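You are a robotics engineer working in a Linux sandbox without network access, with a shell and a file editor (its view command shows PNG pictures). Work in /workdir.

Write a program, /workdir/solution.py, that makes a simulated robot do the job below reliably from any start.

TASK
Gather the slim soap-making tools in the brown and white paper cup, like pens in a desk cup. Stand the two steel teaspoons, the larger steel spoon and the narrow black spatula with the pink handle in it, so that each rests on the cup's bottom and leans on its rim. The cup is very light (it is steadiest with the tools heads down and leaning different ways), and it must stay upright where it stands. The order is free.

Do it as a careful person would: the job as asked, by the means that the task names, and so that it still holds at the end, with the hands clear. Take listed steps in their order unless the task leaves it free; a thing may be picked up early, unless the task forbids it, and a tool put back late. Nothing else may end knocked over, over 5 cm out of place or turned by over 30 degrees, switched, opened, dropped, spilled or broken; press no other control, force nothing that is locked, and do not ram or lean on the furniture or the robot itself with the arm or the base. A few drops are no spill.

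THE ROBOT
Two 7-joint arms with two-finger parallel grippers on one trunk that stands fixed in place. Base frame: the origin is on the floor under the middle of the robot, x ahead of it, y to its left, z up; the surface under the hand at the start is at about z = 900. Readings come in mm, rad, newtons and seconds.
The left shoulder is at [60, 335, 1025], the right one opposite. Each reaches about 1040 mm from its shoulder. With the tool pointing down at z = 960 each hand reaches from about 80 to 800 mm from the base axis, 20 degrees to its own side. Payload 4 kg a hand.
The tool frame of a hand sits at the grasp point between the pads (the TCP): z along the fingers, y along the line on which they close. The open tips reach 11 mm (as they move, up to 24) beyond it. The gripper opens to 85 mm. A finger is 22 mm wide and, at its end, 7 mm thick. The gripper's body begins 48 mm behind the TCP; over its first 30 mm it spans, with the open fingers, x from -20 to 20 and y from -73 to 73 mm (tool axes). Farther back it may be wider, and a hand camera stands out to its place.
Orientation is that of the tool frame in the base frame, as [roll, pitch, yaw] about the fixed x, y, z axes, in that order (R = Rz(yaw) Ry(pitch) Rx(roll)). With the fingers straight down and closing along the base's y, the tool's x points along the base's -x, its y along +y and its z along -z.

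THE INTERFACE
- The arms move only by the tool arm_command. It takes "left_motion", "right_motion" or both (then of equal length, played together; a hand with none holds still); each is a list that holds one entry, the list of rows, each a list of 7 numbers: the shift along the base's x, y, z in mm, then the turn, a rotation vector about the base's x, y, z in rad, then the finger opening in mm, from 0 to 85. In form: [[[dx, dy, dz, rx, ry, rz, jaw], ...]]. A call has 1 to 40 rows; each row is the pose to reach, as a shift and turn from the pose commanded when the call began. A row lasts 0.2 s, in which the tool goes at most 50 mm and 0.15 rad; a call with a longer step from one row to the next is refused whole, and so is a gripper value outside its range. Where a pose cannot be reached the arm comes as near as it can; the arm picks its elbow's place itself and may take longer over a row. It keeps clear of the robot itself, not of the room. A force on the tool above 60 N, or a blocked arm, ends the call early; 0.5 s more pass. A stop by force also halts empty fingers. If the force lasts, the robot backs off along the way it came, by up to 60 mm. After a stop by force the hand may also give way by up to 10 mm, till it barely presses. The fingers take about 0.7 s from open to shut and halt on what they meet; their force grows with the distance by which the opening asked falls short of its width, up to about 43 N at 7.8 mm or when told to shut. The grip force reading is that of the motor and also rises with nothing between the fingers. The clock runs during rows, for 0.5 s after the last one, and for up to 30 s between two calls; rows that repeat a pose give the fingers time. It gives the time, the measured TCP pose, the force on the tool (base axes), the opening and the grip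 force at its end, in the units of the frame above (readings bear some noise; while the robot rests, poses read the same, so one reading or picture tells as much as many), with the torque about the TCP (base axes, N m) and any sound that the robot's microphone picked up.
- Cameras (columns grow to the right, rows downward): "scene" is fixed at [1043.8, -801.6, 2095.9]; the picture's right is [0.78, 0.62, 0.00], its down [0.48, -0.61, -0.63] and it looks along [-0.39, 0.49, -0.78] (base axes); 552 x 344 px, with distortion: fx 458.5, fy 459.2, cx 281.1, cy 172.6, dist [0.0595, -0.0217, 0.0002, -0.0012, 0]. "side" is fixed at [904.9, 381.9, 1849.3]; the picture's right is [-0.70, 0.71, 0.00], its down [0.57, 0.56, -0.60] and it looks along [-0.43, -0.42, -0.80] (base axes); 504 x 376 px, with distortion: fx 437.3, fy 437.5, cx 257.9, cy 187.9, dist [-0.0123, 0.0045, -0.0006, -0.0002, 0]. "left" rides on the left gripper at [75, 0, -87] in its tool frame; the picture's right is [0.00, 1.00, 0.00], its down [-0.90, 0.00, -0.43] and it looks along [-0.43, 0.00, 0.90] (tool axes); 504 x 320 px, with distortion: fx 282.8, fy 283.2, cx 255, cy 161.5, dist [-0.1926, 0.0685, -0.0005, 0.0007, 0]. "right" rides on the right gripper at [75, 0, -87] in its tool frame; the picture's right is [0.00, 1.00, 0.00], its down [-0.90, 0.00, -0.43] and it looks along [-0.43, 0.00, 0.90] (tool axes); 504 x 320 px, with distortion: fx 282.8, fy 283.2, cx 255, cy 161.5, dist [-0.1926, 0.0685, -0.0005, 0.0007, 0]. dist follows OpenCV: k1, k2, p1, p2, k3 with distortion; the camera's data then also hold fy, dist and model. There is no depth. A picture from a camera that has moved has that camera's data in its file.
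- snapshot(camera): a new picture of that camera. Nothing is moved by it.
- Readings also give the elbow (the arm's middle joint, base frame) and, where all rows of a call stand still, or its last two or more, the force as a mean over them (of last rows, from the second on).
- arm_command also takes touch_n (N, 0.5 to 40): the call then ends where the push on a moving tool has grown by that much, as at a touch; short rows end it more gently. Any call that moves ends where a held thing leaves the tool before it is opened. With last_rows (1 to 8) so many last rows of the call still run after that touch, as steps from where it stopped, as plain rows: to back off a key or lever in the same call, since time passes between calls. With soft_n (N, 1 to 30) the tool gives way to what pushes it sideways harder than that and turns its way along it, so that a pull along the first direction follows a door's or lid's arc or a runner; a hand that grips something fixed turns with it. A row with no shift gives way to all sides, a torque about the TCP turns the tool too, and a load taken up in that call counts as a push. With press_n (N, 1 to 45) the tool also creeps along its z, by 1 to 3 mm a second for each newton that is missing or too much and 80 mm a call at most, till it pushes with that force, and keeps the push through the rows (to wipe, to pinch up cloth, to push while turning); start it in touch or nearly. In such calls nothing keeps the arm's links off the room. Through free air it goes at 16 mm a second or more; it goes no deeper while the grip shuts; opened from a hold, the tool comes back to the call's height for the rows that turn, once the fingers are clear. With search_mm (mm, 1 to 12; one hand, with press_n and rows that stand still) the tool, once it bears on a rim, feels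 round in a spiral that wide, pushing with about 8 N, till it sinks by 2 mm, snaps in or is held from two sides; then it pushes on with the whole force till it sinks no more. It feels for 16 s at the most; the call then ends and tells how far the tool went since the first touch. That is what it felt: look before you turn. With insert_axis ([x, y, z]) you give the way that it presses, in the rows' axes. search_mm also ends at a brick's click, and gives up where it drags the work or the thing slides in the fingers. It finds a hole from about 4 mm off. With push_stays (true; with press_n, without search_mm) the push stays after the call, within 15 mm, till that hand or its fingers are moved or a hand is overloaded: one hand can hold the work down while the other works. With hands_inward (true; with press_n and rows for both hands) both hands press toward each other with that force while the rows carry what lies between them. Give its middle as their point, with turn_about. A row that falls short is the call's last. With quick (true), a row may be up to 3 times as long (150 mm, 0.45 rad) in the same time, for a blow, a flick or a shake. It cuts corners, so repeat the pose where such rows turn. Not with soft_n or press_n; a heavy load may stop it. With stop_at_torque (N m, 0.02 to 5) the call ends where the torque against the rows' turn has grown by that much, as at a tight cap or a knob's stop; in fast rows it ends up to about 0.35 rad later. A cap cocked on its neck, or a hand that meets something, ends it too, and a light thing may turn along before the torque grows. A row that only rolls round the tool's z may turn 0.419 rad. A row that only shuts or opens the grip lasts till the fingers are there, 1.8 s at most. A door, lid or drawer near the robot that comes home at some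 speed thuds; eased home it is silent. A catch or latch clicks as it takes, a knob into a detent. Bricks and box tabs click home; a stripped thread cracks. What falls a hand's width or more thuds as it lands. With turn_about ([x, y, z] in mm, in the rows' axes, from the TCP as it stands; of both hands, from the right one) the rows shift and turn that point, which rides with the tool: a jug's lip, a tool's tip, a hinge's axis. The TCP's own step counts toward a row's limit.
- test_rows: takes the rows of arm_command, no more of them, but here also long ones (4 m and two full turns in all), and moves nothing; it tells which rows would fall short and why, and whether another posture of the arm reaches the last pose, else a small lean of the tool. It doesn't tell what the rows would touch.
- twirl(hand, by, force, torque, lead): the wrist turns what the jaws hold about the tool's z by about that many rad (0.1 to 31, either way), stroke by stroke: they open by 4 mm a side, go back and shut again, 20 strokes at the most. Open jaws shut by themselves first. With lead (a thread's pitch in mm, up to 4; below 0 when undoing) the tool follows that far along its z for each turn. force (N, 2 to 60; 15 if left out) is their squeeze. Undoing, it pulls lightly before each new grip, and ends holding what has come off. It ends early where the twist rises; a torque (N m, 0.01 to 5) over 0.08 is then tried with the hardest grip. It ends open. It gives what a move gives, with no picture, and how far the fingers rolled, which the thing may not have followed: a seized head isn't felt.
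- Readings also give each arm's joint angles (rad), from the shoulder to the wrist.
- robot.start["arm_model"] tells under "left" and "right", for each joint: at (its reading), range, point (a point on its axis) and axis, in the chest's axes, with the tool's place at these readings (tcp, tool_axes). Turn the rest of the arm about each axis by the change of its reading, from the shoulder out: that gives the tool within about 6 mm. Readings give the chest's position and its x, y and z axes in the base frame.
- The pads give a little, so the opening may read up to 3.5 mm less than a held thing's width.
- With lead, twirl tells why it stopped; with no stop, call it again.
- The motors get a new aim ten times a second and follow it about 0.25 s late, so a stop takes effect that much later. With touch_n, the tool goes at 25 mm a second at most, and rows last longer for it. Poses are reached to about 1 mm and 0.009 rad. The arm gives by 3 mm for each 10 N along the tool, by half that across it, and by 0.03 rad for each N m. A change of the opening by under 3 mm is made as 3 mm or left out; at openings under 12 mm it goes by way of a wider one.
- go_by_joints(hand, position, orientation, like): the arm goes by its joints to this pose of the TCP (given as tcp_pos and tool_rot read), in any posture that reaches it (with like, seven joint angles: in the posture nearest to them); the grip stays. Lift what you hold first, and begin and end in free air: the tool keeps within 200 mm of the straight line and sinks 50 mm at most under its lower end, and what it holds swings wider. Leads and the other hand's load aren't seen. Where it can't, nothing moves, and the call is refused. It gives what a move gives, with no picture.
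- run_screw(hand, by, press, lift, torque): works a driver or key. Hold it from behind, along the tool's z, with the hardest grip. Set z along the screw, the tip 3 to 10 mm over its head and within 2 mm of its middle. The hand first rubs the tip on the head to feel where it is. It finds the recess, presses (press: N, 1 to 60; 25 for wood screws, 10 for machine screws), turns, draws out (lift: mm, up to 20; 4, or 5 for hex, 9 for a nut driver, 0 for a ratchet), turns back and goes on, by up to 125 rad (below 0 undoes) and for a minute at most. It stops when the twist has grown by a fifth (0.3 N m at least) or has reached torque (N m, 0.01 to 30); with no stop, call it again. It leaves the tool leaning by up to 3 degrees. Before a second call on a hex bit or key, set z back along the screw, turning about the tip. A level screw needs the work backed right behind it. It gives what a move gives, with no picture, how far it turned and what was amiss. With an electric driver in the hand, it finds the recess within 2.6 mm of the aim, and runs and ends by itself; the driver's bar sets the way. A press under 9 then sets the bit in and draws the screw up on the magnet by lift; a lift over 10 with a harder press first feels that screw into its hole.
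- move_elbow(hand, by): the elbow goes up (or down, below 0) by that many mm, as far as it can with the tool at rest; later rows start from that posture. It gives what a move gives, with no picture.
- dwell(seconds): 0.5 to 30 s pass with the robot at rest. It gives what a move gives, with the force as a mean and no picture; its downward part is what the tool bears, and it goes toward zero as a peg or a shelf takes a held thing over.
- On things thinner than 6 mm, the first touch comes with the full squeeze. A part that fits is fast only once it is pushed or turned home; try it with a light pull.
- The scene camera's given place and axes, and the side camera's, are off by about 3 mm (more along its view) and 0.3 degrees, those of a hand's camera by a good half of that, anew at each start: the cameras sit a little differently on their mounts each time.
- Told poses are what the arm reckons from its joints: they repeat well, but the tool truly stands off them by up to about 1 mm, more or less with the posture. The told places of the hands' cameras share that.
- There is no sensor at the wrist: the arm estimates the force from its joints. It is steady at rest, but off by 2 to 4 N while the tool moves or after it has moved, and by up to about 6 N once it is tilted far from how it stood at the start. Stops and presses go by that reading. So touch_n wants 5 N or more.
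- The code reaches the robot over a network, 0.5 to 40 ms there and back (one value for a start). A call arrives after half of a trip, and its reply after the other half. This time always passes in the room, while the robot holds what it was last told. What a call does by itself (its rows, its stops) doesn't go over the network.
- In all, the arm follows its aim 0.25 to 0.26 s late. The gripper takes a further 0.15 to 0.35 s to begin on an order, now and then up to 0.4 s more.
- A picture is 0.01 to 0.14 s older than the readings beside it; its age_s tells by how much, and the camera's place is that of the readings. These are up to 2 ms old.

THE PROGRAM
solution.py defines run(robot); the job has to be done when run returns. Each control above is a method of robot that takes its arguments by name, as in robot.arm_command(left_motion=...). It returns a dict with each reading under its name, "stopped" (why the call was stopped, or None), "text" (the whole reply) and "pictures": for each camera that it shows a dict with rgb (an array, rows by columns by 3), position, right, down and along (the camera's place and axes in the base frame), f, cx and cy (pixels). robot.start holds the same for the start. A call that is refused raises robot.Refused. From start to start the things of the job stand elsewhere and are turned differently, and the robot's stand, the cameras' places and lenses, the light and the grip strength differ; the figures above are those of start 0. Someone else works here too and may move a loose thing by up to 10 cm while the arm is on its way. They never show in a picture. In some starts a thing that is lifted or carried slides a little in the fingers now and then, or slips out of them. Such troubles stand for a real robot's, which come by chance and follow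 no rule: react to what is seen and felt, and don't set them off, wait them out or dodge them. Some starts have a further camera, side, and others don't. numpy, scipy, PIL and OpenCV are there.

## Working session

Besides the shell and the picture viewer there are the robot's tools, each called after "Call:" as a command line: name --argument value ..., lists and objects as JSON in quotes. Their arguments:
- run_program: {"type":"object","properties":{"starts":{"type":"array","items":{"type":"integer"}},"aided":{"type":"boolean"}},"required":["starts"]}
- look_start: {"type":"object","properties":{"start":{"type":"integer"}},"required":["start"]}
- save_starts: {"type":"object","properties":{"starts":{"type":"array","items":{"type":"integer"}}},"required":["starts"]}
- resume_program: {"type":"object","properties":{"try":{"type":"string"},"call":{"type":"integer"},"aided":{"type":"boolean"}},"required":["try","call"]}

Start 0 reads:
time: 0.0
left_tcp_pos: [419.5, 188.7, 1137.2]
left_tool_rot: [-3.142, 0.0, 3.142]
left_force: [0.0, 0.0, 0.0]
left_moment: [0.0, 0.0, 0.0]
left_opening: 85.1
left_gripper_force: 0.1
left_joint angles: [-0.052, 0.209, -0.548, 1.361, 0.11, 1.599, 2.658]
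left_elbow: [143.9, 341.0, 1436.9]
right_tcp_pos: [435.3, -148.5, 1135.4]
right_tool_rot: [-3.141, 0.0, -3.141]
right_force: [0.0, 0.0, 0.0]
right_moment: [0.0, 0.0, 0.0]
right_opening: 85.1
right_gripper_force: 0.1
right_joint angles: [0.038, 0.298, -0.595, 1.271, 0.166, 1.621, 2.538]
right_elbow: [180.1, -332.0, 1427.9]
chest position: [-0.0, -0.1, 1024.8]
chest axes: [[1.0, -0.0002, 0.0], [0.0002, 1.0, 0.0], [0.0, 0.0, 1.0]]
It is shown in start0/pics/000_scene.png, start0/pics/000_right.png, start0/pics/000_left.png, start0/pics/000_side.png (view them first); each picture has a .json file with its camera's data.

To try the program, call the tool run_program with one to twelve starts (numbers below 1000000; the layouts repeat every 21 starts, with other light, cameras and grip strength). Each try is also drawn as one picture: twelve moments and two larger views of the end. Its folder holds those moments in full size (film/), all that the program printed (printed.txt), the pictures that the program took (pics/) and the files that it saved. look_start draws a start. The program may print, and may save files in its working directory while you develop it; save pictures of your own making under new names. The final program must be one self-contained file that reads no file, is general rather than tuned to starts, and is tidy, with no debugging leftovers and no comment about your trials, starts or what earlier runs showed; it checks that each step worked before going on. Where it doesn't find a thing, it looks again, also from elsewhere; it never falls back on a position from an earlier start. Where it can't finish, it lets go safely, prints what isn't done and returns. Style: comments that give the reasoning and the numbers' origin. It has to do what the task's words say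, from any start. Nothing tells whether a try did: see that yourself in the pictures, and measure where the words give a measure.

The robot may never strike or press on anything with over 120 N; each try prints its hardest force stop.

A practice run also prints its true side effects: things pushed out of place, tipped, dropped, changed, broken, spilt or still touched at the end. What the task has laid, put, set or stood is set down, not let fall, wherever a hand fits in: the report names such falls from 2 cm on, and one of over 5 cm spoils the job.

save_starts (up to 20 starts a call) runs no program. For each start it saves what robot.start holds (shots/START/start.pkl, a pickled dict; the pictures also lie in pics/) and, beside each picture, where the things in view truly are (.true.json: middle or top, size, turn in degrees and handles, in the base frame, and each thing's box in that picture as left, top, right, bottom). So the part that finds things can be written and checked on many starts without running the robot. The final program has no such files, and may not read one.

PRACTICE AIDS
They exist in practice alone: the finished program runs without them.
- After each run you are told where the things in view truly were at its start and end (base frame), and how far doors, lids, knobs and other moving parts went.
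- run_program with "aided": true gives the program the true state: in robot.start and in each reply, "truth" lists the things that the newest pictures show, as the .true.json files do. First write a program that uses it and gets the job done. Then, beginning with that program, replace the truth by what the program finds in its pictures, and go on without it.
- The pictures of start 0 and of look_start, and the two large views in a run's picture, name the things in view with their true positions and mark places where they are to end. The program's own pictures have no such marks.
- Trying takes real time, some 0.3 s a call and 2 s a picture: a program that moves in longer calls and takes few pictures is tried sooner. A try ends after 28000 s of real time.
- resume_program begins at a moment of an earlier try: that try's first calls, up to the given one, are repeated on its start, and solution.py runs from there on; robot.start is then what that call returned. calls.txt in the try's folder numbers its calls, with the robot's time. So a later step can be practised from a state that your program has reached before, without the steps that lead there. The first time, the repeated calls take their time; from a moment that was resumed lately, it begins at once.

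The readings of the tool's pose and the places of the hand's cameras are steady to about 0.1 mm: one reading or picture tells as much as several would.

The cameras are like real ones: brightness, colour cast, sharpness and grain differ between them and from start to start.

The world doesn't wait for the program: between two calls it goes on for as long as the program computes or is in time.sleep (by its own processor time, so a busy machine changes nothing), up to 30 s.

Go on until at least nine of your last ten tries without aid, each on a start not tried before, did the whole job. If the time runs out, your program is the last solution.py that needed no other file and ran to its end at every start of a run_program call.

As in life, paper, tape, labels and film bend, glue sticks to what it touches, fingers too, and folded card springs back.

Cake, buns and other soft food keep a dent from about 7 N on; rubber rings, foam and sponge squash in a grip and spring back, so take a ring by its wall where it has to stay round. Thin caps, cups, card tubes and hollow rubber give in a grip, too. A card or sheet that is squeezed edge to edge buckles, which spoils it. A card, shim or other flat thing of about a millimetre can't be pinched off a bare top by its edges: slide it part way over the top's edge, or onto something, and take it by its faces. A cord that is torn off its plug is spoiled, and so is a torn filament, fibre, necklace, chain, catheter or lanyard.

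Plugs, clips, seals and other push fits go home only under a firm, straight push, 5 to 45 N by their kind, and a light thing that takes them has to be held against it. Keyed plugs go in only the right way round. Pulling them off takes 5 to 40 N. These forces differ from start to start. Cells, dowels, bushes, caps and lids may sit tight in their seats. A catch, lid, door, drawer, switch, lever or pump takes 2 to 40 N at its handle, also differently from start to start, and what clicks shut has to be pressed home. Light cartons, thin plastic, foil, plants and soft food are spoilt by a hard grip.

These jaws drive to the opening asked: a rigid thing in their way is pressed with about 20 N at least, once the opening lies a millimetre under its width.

```bash
cd /workdir; ls -laR . | head -60; for f in start0/pics/*.json; do echo $f; cat $f; echo; done
```

```text
.:
total 16
drwxr-xr-x  4 agent agent 4096 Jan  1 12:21 .
drwxr-xr-x 22 root  root  4096 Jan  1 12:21 ..
drwxr-xr-x  2 agent agent 4096 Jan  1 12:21 pics
drwxr-xr-x  3 agent agent 4096 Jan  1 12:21 start0

./pics:
total 8
drwxr-xr-x 2 agent agent 4096 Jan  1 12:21 .
drwxr-xr-x 4 agent agent 4096 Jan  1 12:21 ..

./start0:
total 12
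drwxr-xr-x 3 agent agent 4096 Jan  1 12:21 .
drwxr-xr-x 4 agent agent 4096 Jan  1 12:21 ..
drwxr-xr-x 2 agent agent 4096 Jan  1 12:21 pics

./start0/pics:
total 900
drwxr-xr-x 2 agent agent   4096 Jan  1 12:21 .
drwxr-xr-x 3 agent agent   4096 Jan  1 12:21 ..
-rw-r--r-- 1 agent agent    271 Jan  1  1970 000_left.json
-rw-r--r-- 1 agent agent 174097 Jan  1  1970 000_left.png
-rw-r--r-- 1 agent agent    275 Jan  1  1970 000_right.json
-rw-r--r-- 1 agent agent 182324 Jan  1  1970 000_right.png
-rw-r--r-- 1 agent agent    276 Jan  1  1970 000_scene.json
-rw-r--r-- 1 agent agent 267240 Jan  1  1970 000_scene.png
-rw-r--r-- 1 agent agent    276 Jan  1  1970 000_side.json
-rw-r--r-- 1 agent agent 263535 Jan  1  1970 000_side.png
start0/pics/000_left.json
{"position": [343.3, 189.2, 1224.3], "right": [0.0011, 1.0, 0.0004], "down": [0.9023, -0.0011, 0.431], "along": [0.431, -0.0001, -0.9023], "f": 282.8, "cx": 255.0, "cy": 161.5, "fy": 283.2, "dist": [-0.1926, 0.0685, -0.0005, 0.0007, 0], "model": "radial", "age_s": 0.024}
start0/pics/000_right.json
{"position": [361.6, -148.0, 1223.6], "right": [0.0017, 1.0, -0.0003], "down": [0.9021, -0.0014, 0.4316], "along": [0.4316, -0.0009, -0.9021], "f": 282.8, "cx": 255.0, "cy": 161.5, "fy": 283.2, "dist": [-0.1926, 0.0685, -0.0005, 0.0007, 0], "model": "radial", "age_s": 0.033}
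start0/pics/000_scene.json
{"position": [1043.8, -801.6, 2095.9], "right": [0.7811, 0.6244, 0.0], "down": [0.4842, -0.6056, -0.6315], "along": [-0.3943, 0.4933, -0.7754], "f": 458.5, "cx": 281.1, "cy": 172.6, "fy": 459.2, "dist": [0.0595, -0.0217, 0.0002, -0.0012, 0], "model": "radial", "age_s": 0.035}
start0/pics/000_side.json
{"position": [904.9, 381.9, 1849.3], "right": [-0.7008, 0.7134, 0.0], "down": [0.5716, 0.5615, -0.5983], "along": [-0.4268, -0.4192, -0.8013], "f": 437.3, "cx": 257.9, "cy": 187.9, "fy": 437.5, "dist": [-0.0123, 0.0045, -0.0006, -0.0002, 0], "model": "radial", "age_s": 0.033}
```

View /workdir/start0/pics/000_scene.png

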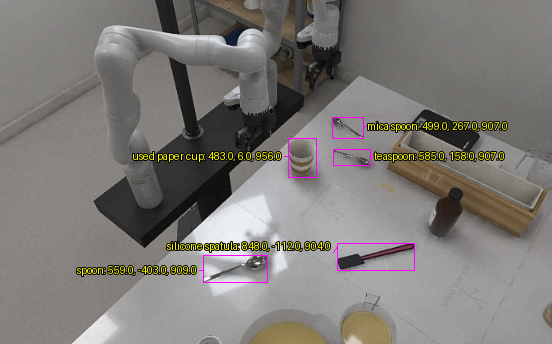

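View /workdir/start0/pics/000_right.png

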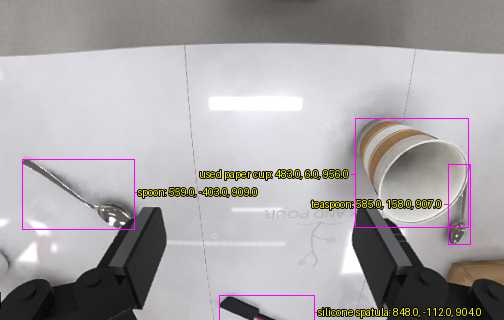

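View /workdir/start0/pics/000_left.png

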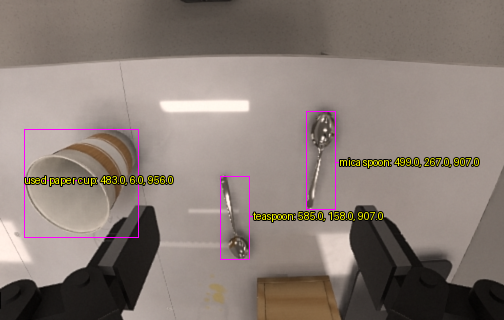

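View /workdir/start0/pics/000_side.png

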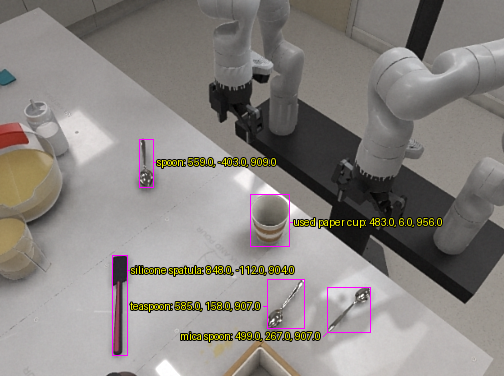

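Call:
save_starts --starts '[0,1,2,3,4,5,6,7,8,9,10,11,12,13,14,15,16,17,18,19]'

```text
shots/0: start.pkl, pics/000_scene.true.json, pics/000_right.true.json, pics/000_left.true.json, pics/000_side.true.json
shots/1: start.pkl, pics/000_scene.true.json, pics/000_right.true.json, pics/000_left.true.json, pics/000_side.true.json
shots/2: start.pkl, pics/000_scene.true.json, pics/000_right.true.json, pics/000_left.true.json, pics/000_side.true.json
shots/3: start.pkl, pics/000_scene.true.json, pics/000_right.true.json, pics/000_left.true.json, pics/000_side.true.json
shots/4: start.pkl, pics/000_scene.true.json, pics/000_right.true.json, pics/000_left.true.json, pics/000_side.true.json
shots/5: start.pkl, pics/000_scene.true.json, pics/000_right.true.json, pics/000_left.true.json, pics/000_side.true.json
shots/6: start.pkl, pics/000_scene.true.json, pics/000_right.true.json, pics/000_left.true.json, pics/000_side.true.json
shots/7: start.pkl, pics/000_scene.true.json, pics/000_right.true.json, pics/000_left.true.json, pics/000_side.true.json
shots/8: start.pkl, pics/000_scene.true.json, pics/000_right.true.json, pics/000_left.true.json, pics/000_side.true.json
shots/9: start.pkl, pics/000_scene.true.json, pics/000_right.true.json, pics/000_left.true.json, pics/000_side.true.json
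shots/10: start.pkl, pics/000_scene.true.json, pics/000_right.true.json, pics/000_left.true.json, pics/000_side.true.json
shots/11: start.pkl, pics/000_scene.true.json, pics/000_right.true.json, pics/000_left.true.json, pics/000_side.true.json
shots/12: start.pkl, pics/000_scene.true.json, pics/000_right.true.json, pics/000_left.true.json, pics/000_side.true.json
shots/13: start.pkl, pics/000_scene.true.json, pics/000_right.true.json, pics/000_left.true.json, pics/000_side.true.json
shots/14: start.pkl, pics/000_scene.true.json, pics/000_right.true.json, pics/000_left.true.json, pics/000_side.true.json
shots/15: start.pkl, pics/000_scene.true.json, pics/000_right.true.json, pics/000_left.true.json, pics/000_side.true.json
shots/16: start.pkl, pics/000_scene.true.json, pics/000_right.true.json, pics/000_left.true.json, pics/000_side.true.json
shots/17: start.pkl, pics/000_scene.true.json, pics/000_right.true.json, pics/000_left.true.json, pics/000_side.true.json
shots/18: start.pkl, pics/000_scene.true.json, pics/000_right.true.json, pics/000_left.true.json, pics/000_side.true.json
shots/19: start.pkl, pics/000_scene.true.json, pics/000_right.true.json, pics/000_left.true.json, pics/000_side.true.json
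```

```bash
cd /workdir; nproc; free -g; python3 -c "
import sys; print(sys.version)
import numpy, scipy, cv2, PIL; print(numpy.__version__, scipy.__version__, cv2.__version__, PIL.__version__)"; pip list 2>/dev/null
```

```text
2
               total        used        free      shared  buff/cache   available
Mem:               3           0           3           0           0           3
Swap:              0           0           0
3.13.15 (main, Aug  5 2026, 12:25:43) [GCC 15.3.0]
2.3.5 1.16.1 4.12.0 12.3.0
```

```bash
cd /workdir; ls shots/0 shots/0/pics; cat shots/0/pics/000_scene.true.json; echo; python3 -c "
import pickle
s=pickle.load(open('shots/0/start.pkl','rb'))
for k,v in s.items():
    if k=='pictures':
        for c,p in v.items(): print(c,{a:(b if a!='rgb' else b.shape) for a,b in p.items()})
    else: print(k,':',v)
"
```

```text
shots/0:
pics
start.pkl

shots/0/pics:
000_left.json
000_left.png
000_left.true.json
000_right.json
000_right.png
000_right.true.json
000_scene.json
000_scene.png
000_scene.true.json
000_side.json
000_side.png
000_side.true.json
{"time_s": 0.0, "things": [{"name": "mica spoon", "centre": [499.0, 267.0, 907.0], "size": [140.0, 29.0, 14.0], "yaw": 177.0, "tilt": 0, "foot_top_z": [900.0, 914.0], "handles": [[518.0, 266.0, 907.0]], "box": [332, 117, 363, 138]}, {"name": "teaspoon", "centre": [585.0, 158.0, 907.0], "size": [140.0, 29.0, 14.0], "yaw": 9.0, "tilt": 0, "foot_top_z": [900.0, 914.0], "handles": [[566.0, 155.0, 907.0]], "box": [333, 149, 370, 165]}, {"name": "spoon", "centre": [559.0, -403.0, 909.0], "size": [189.0, 39.0, 18.0], "yaw": 58.0, "tilt": 0, "foot_top_z": [900.0, 918.0], "handles": [[545.0, -425.0, 908.0]], "box": [203, 255, 267, 282]}, {"name": "silicone spatula", "centre": [848.0, -112.0, 904.0], "size": [235.0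, 34.0, 8.0], "yaw": 54.0, "tilt": 0, "foot_top_z": [900.0, 908.0], "box": [337, 243, 414, 270]}, {"name": "used paper cup", "centre": [483.0, 6.0, 956.0], "size": [90.0, 88.0, 112.0], "yaw": 163.0, "tilt": 0, "foot_top_z": [900.0, 1012.0], "box": [288, 138, 316, 177]}]}
stopped : None
text : time: 0.0
left_tcp_pos: [419.5, 188.7, 1137.2]
left_tool_rot: [-3.142, 0.0, 3.142]
left_force: [0.0, 0.0, 0.0]
left_moment: [0.0, 0.0, 0.0]
left_opening: 85.1
left_gripper_force: 0.1
left_joint angles: [-0.052, 0.209, -0.548, 1.361, 0.11, 1.599, 2.658]
left_elbow: [143.9, 341.0, 1436.9]
right_tcp_pos: [435.3, -148.5, 1135.4]
right_tool_rot: [-3.141, 0.0, -3.141]
right_force: [0.0, 0.0, 0.0]
right_moment: [0.0, 0.0, 0.0]
right_opening: 85.1
right_gripper_force: 0.1
right_joint angles: [0.038, 0.298, -0.595, 1.271, 0.166, 1.621, 2.538]
right_elbow: [180.1, -332.0, 1427.9]
chest position: [-0.0, -0.1, 1024.8]
chest axes: [[1.0, -0.0002, 0.0], [0.0002, 1.0, 0.0], [0.0, 0.0, 1.0]]
time : 0.0
left_tcp_pos : [419.5, 188.7, 1137.2]
left_tool_rot : [-3.142, 0.0, 3.142]
left_force : [0.0, 0.0, 0.0]
left_moment : [0.0, 0.0, 0.0]
left_opening : 85.1
left_gripper_force : 0.1
left_joint angles : [-0.052, 0.209, -0.548, 1.361, 0.11, 1.599, 2.658]
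left_elbow : [143.9, 341.0, 1436.9]
right_tcp_pos : [435.3, -148.5, 1135.4]
right_tool_rot : [-3.141, 0.0, -3.141]
right_force : [0.0, 0.0, 0.0]
right_moment : [0.0, 0.0, 0.0]
right_opening : 85.1
right_gripper_force : 0.1
right_joint angles : [0.038, 0.298, -0.595, 1.271, 0.166, 1.621, 2.538]
right_elbow : [180.1, -332.0, 1427.9]
chest position : [-0.0, -0.1, 1024.8]
chest axes : [[1.0, -0.0002, 0.0], [0.0002, 1.0, 0.0], [0.0, 0.0, 1.0]]
scene {'position': array([1043.8, -801.6, 2095.9]), 'right': array([0.7811, 0.6244, 0.    ]), 'down': array([ 0.4842, -0.6056, -0.6315]), 'along': array([-0.3943,  0.4933, -0.7754]), 'f': 458.5, 'cx': 281.1, 'cy': 172.6, 'fy': 459.2, 'dist': array([ 0.0595, -0.0217,  0.0002, -0.0012,  0.    ]), 'model': 'radial', 'age_s': 0.035, 'rgb': (344, 552, 3)}
right {'position': array([ 361.6, -148. , 1223.6]), 'right': array([ 1.7e-03,  1.0e+00, -3.0e-04]), 'down': array([ 0.9021, -0.0014,  0.4316]), 'along': array([ 4.316e-01, -9.000e-04, -9.021e-01]), 'f': 282.8, 'cx': 255.0, 'cy': 161.5, 'fy': 283.2, 'dist': array([-0.1926,  0.0685, -0.0005,  0.0007,  0.    ]), 'model': 'radial', 'age_s': 0.033, 'rgb': (320, 504, 3)}
left {'position': array([ 343.3,  189.2, 1224.3]), 'right': array([1.1e-03, 1.0e+00, 4.0e-04]), 'down': array([ 0.9023, -0.0011,  0.431 ]), 'along': array([ 4.310e-01, -1.000e-04, -9.023e-01]), 'f': 282.8, 'cx': 255.0, 'cy': 161.5, 'fy': 283.2, 'dist': array([-0.1926,  0.0685, -0.0005,  0.0007,  0.    ]), 'model': 'radial', 'age_s': 0.024, 'rgb': (320, 504, 3)}
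side {'position': array([ 904.9,  381.9, 1849.3]), 'right': array([-0.7008,  0.7134,  0.    ]), 'down': array([ 0.5716,  0.5615, -0.5983]), 'along': array([-0.4268, -0.4192, -0.8013]), 'f': 437.3, 'cx': 257.9, 'cy': 187.9, 'fy': 437.5, 'dist': array([-0.0123,  0.0045, -0.0006, -0.0002,  0.    ]), 'model': 'radial', 'age_s': 0.033, 'rgb': (376, 504, 3)}
arm_model : {'left': {'at': [-0.05236, 0.21014, -0.54803, 1.36205, 0.10926, 1.59872, 2.65883], 'range': [[-3.05433, 3.05433], [-2.19911, 2.19911], [-3.05433, 3.05433], [0.03491, 2.53073], [-3.05433, 3.05433], [-2.04204, 2.04204], [-3.05433, 3.05433]], 'point': [[60.0, 330.0, -128.4], [59.7, 335.4, 0.0], [103.2, 344.0, 205.8], [144.1, 340.7, 412.2], [325.6, 238.4, 418.9], [419.3, 189.1, 421.9], [419.4, 188.9, 254.4]], 'axis': [[0.0, 0.0, -1.0], [-0.0524, 0.9986, 0.0], [0.2083, 0.0109, 0.978], [0.4642, 0.879, -0.1087], [0.8853, -0.4641, 0.0286], [0.4642, 0.8857, 0.0003], [0.0006, 0.0, -1.0]], 'slides': [False, False, False, False, False, False, False], 'tcp': [419.4, 188.9, 112.4], 'tool_axes': [[-1.0, 0.0, -0.0006], [0.0, 1.0, 0.0], [0.0006, 0.0, -1.0]]}, 'right': {'at': [0.03805, 0.29845, -0.59463, 1.27008, 0.16616, 1.62089, 2.53771], 'range': [[-3.05433, 3.05433], [-2.19911, 2.19911], [-3.05433, 3.05433], [0.03491, 2.53073], [-3.05433, 3.05433], [-2.04204, 2.04204], [-3.05433, 3.05433]], 'point': [[60.0, -330.0, -128.4], [60.2, -335.4, 0.0], [122.3, -339.4, 201.1], [180.5, -331.9, 403.2], [348.3, -208.6, 414.8], [435.3, -148.4, 420.1], [435.3, -148.3, 252.7]], 'axis': [[0.0, 0.0, 1.0], [-0.0381, 0.9993, 0.0], [-0.2939, -0.0112, -0.9558], [-0.5665, 0.8074, 0.1647], [-0.8224, -0.5667, -0.0505], [-0.5674, 0.8234, -0.0004], [-0.0006, 0.0001, 1.0]], 'slides': [False, False, False, False, False, False, False], 'tcp': [435.4, -148.3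, 110.6], 'tool_axes': [[-1.0, 0.0006, -0.0006], [0.0006, 1.0, -0.0001], [0.0006, -0.0001, -1.0]]}}
```

Call:
save_starts --starts '[20,21,22,23,24,25,26,27,28,29,30,31,32,33,34,35,36,37,38,39]'

```text
shots/20: start.pkl, pics/000_scene.true.json, pics/000_right.true.json, pics/000_left.true.json, pics/000_side.true.json
shots/21: start.pkl, pics/000_scene.true.json, pics/000_right.true.json, pics/000_left.true.json, pics/000_side.true.json
shots/22: start.pkl, pics/000_scene.true.json, pics/000_right.true.json, pics/000_left.true.json, pics/000_side.true.json
shots/23: start.pkl, pics/000_scene.true.json, pics/000_right.true.json, pics/000_left.true.json, pics/000_side.true.json
shots/24: start.pkl, pics/000_scene.true.json, pics/000_right.true.json, pics/000_left.true.json, pics/000_side.true.json
shots/25: start.pkl, pics/000_scene.true.json, pics/000_right.true.json, pics/000_left.true.json, pics/000_side.true.json
shots/26: start.pkl, pics/000_scene.true.json, pics/000_right.true.json, pics/000_left.true.json, pics/000_side.true.json
shots/27: start.pkl, pics/000_scene.true.json, pics/000_right.true.json, pics/000_left.true.json, pics/000_side.true.json
shots/28: start.pkl, pics/000_scene.true.json, pics/000_right.true.json, pics/000_left.true.json, pics/000_side.true.json
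shots/29: start.pkl, pics/000_scene.true.json, pics/000_right.true.json, pics/000_left.true.json, pics/000_side.true.json
shots/30: start.pkl, pics/000_scene.true.json, pics/000_right.true.json, pics/000_left.true.json, pics/000_side.true.json
shots/31: start.pkl, pics/000_scene.true.json, pics/000_right.true.json, pics/000_left.true.json, pics/000_side.true.json
shots/32: start.pkl, pics/000_scene.true.json, pics/000_right.true.json, pics/000_left.true.json, pics/000_side.true.json
shots/33: start.pkl, pics/000_scene.true.json, pics/000_right.true.json, pics/000_left.true.json, pics/000_side.true.json
shots/34: start.pkl, pics/000_scene.true.json, pics/000_right.true.json, pics/000_left.true.json, pics/000_side.true.json
shots/35: start.pkl, pics/000_scene.true.json, pics/000_right.true.json, pics/000_left.true.json, pics/000_side.true.json
shots/36: start.pkl, pics/000_scene.true.json, pics/000_right.true.json, pics/000_left.true.json, pics/000_side.true.json
shots/37: start.pkl, pics/000_scene.true.json, pics/000_right.true.json, pics/000_left.true.json, pics/000_side.true.json
shots/38: start.pkl, pics/000_scene.true.json, pics/000_right.true.json, pics/000_left.true.json, pics/000_side.true.json
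shots/39: start.pkl, pics/000_scene.true.json, pics/000_right.true.json, pics/000_left.true.json, pics/000_side.true.json
```

```bash
cd /workdir; mkdir -p dev; cat > dev/common.py <<'E'
import pickle, json, numpy as np, cv2, os
def load(s):
    return pickle.load(open(f'/workdir/shots/{s}/start.pkl','rb'))
def truth(s):
    T={}
    for c in ['scene','side','left','right']:
        f=f'/workdir/shots/{s}/pics/000_{c}.true.json'
        if os.path.exists(f):
            for t in json.load(open(f))['things']:
                T.setdefault(t['name'],t)
    return T
E
cd dev; python3 -c "
from common import *
for s in range(40):
    S=load(s);T=truth(s)
    print(s,list(S['pictures']),S['left_tcp_pos'],S['right_tcp_pos'],S['chest position'])
    if s<23:
      for n,t in T.items(): print('    ',n,t['centre'],t['size'],t['yaw'],t['tilt'],t['foot_top_z'])
"
```

```text
0 ['scene', 'right', 'left', 'side'] [419.5, 188.7, 1137.2] [435.3, -148.5, 1135.4] [-0.0, -0.1, 1024.8]
     mica spoon [499.0, 267.0, 907.0] [140.0, 29.0, 14.0] 177.0 0 [900.0, 914.0]
     teaspoon [585.0, 158.0, 907.0] [140.0, 29.0, 14.0] 9.0 0 [900.0, 914.0]
     spoon [559.0, -403.0, 909.0] [189.0, 39.0, 18.0] 58.0 0 [900.0, 918.0]
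     silicone spatula [848.0, -112.0, 904.0] [235.0, 34.0, 8.0] 54.0 0 [900.0, 908.0]
     used paper cup [483.0, 6.0, 956.0] [90.0, 88.0, 112.0] 163.0 0 [900.0, 1012.0]
1 ['scene', 'right', 'left', 'side'] [389.8, 243.9, 1157.7] [454.6, -72.4, 1096.3] [-0.1, 0.1, 1024.8]
     mica spoon [517.0, 379.0, 907.0] [140.0, 29.0, 14.0] -85.0 0 [900.0, 914.0]Traceback (most recent call last):
  File "<string>", line 7, in <module>
    for n,t in T.items(): print('    ',n,t['centre'],t['size'],t['yaw'],t['tilt'],t['foot_top_z'])
                                         ~^^^^^^^^^^
KeyError: 'centre'
```

```bash
cd /workdir/dev; python3 -c "
from common import *
for k in range(2):
    ims=[cv2.resize(load(s)['pictures']['scene']['rgb'],(552,344)) for s in range(k*12,k*12+12)]
    for i,im in enumerate(ims): cv2.putText(im,str(k*12+i),(5,25),0,0.8,(255,0,0),2)
    M=np.vstack([np.hstack(ims[r*3:r*3+3]) for r in range(4)])
    cv2.imwrite(f'scenes{k}.png',M[:,:,::-1])
"
```

```text
(no output)
```

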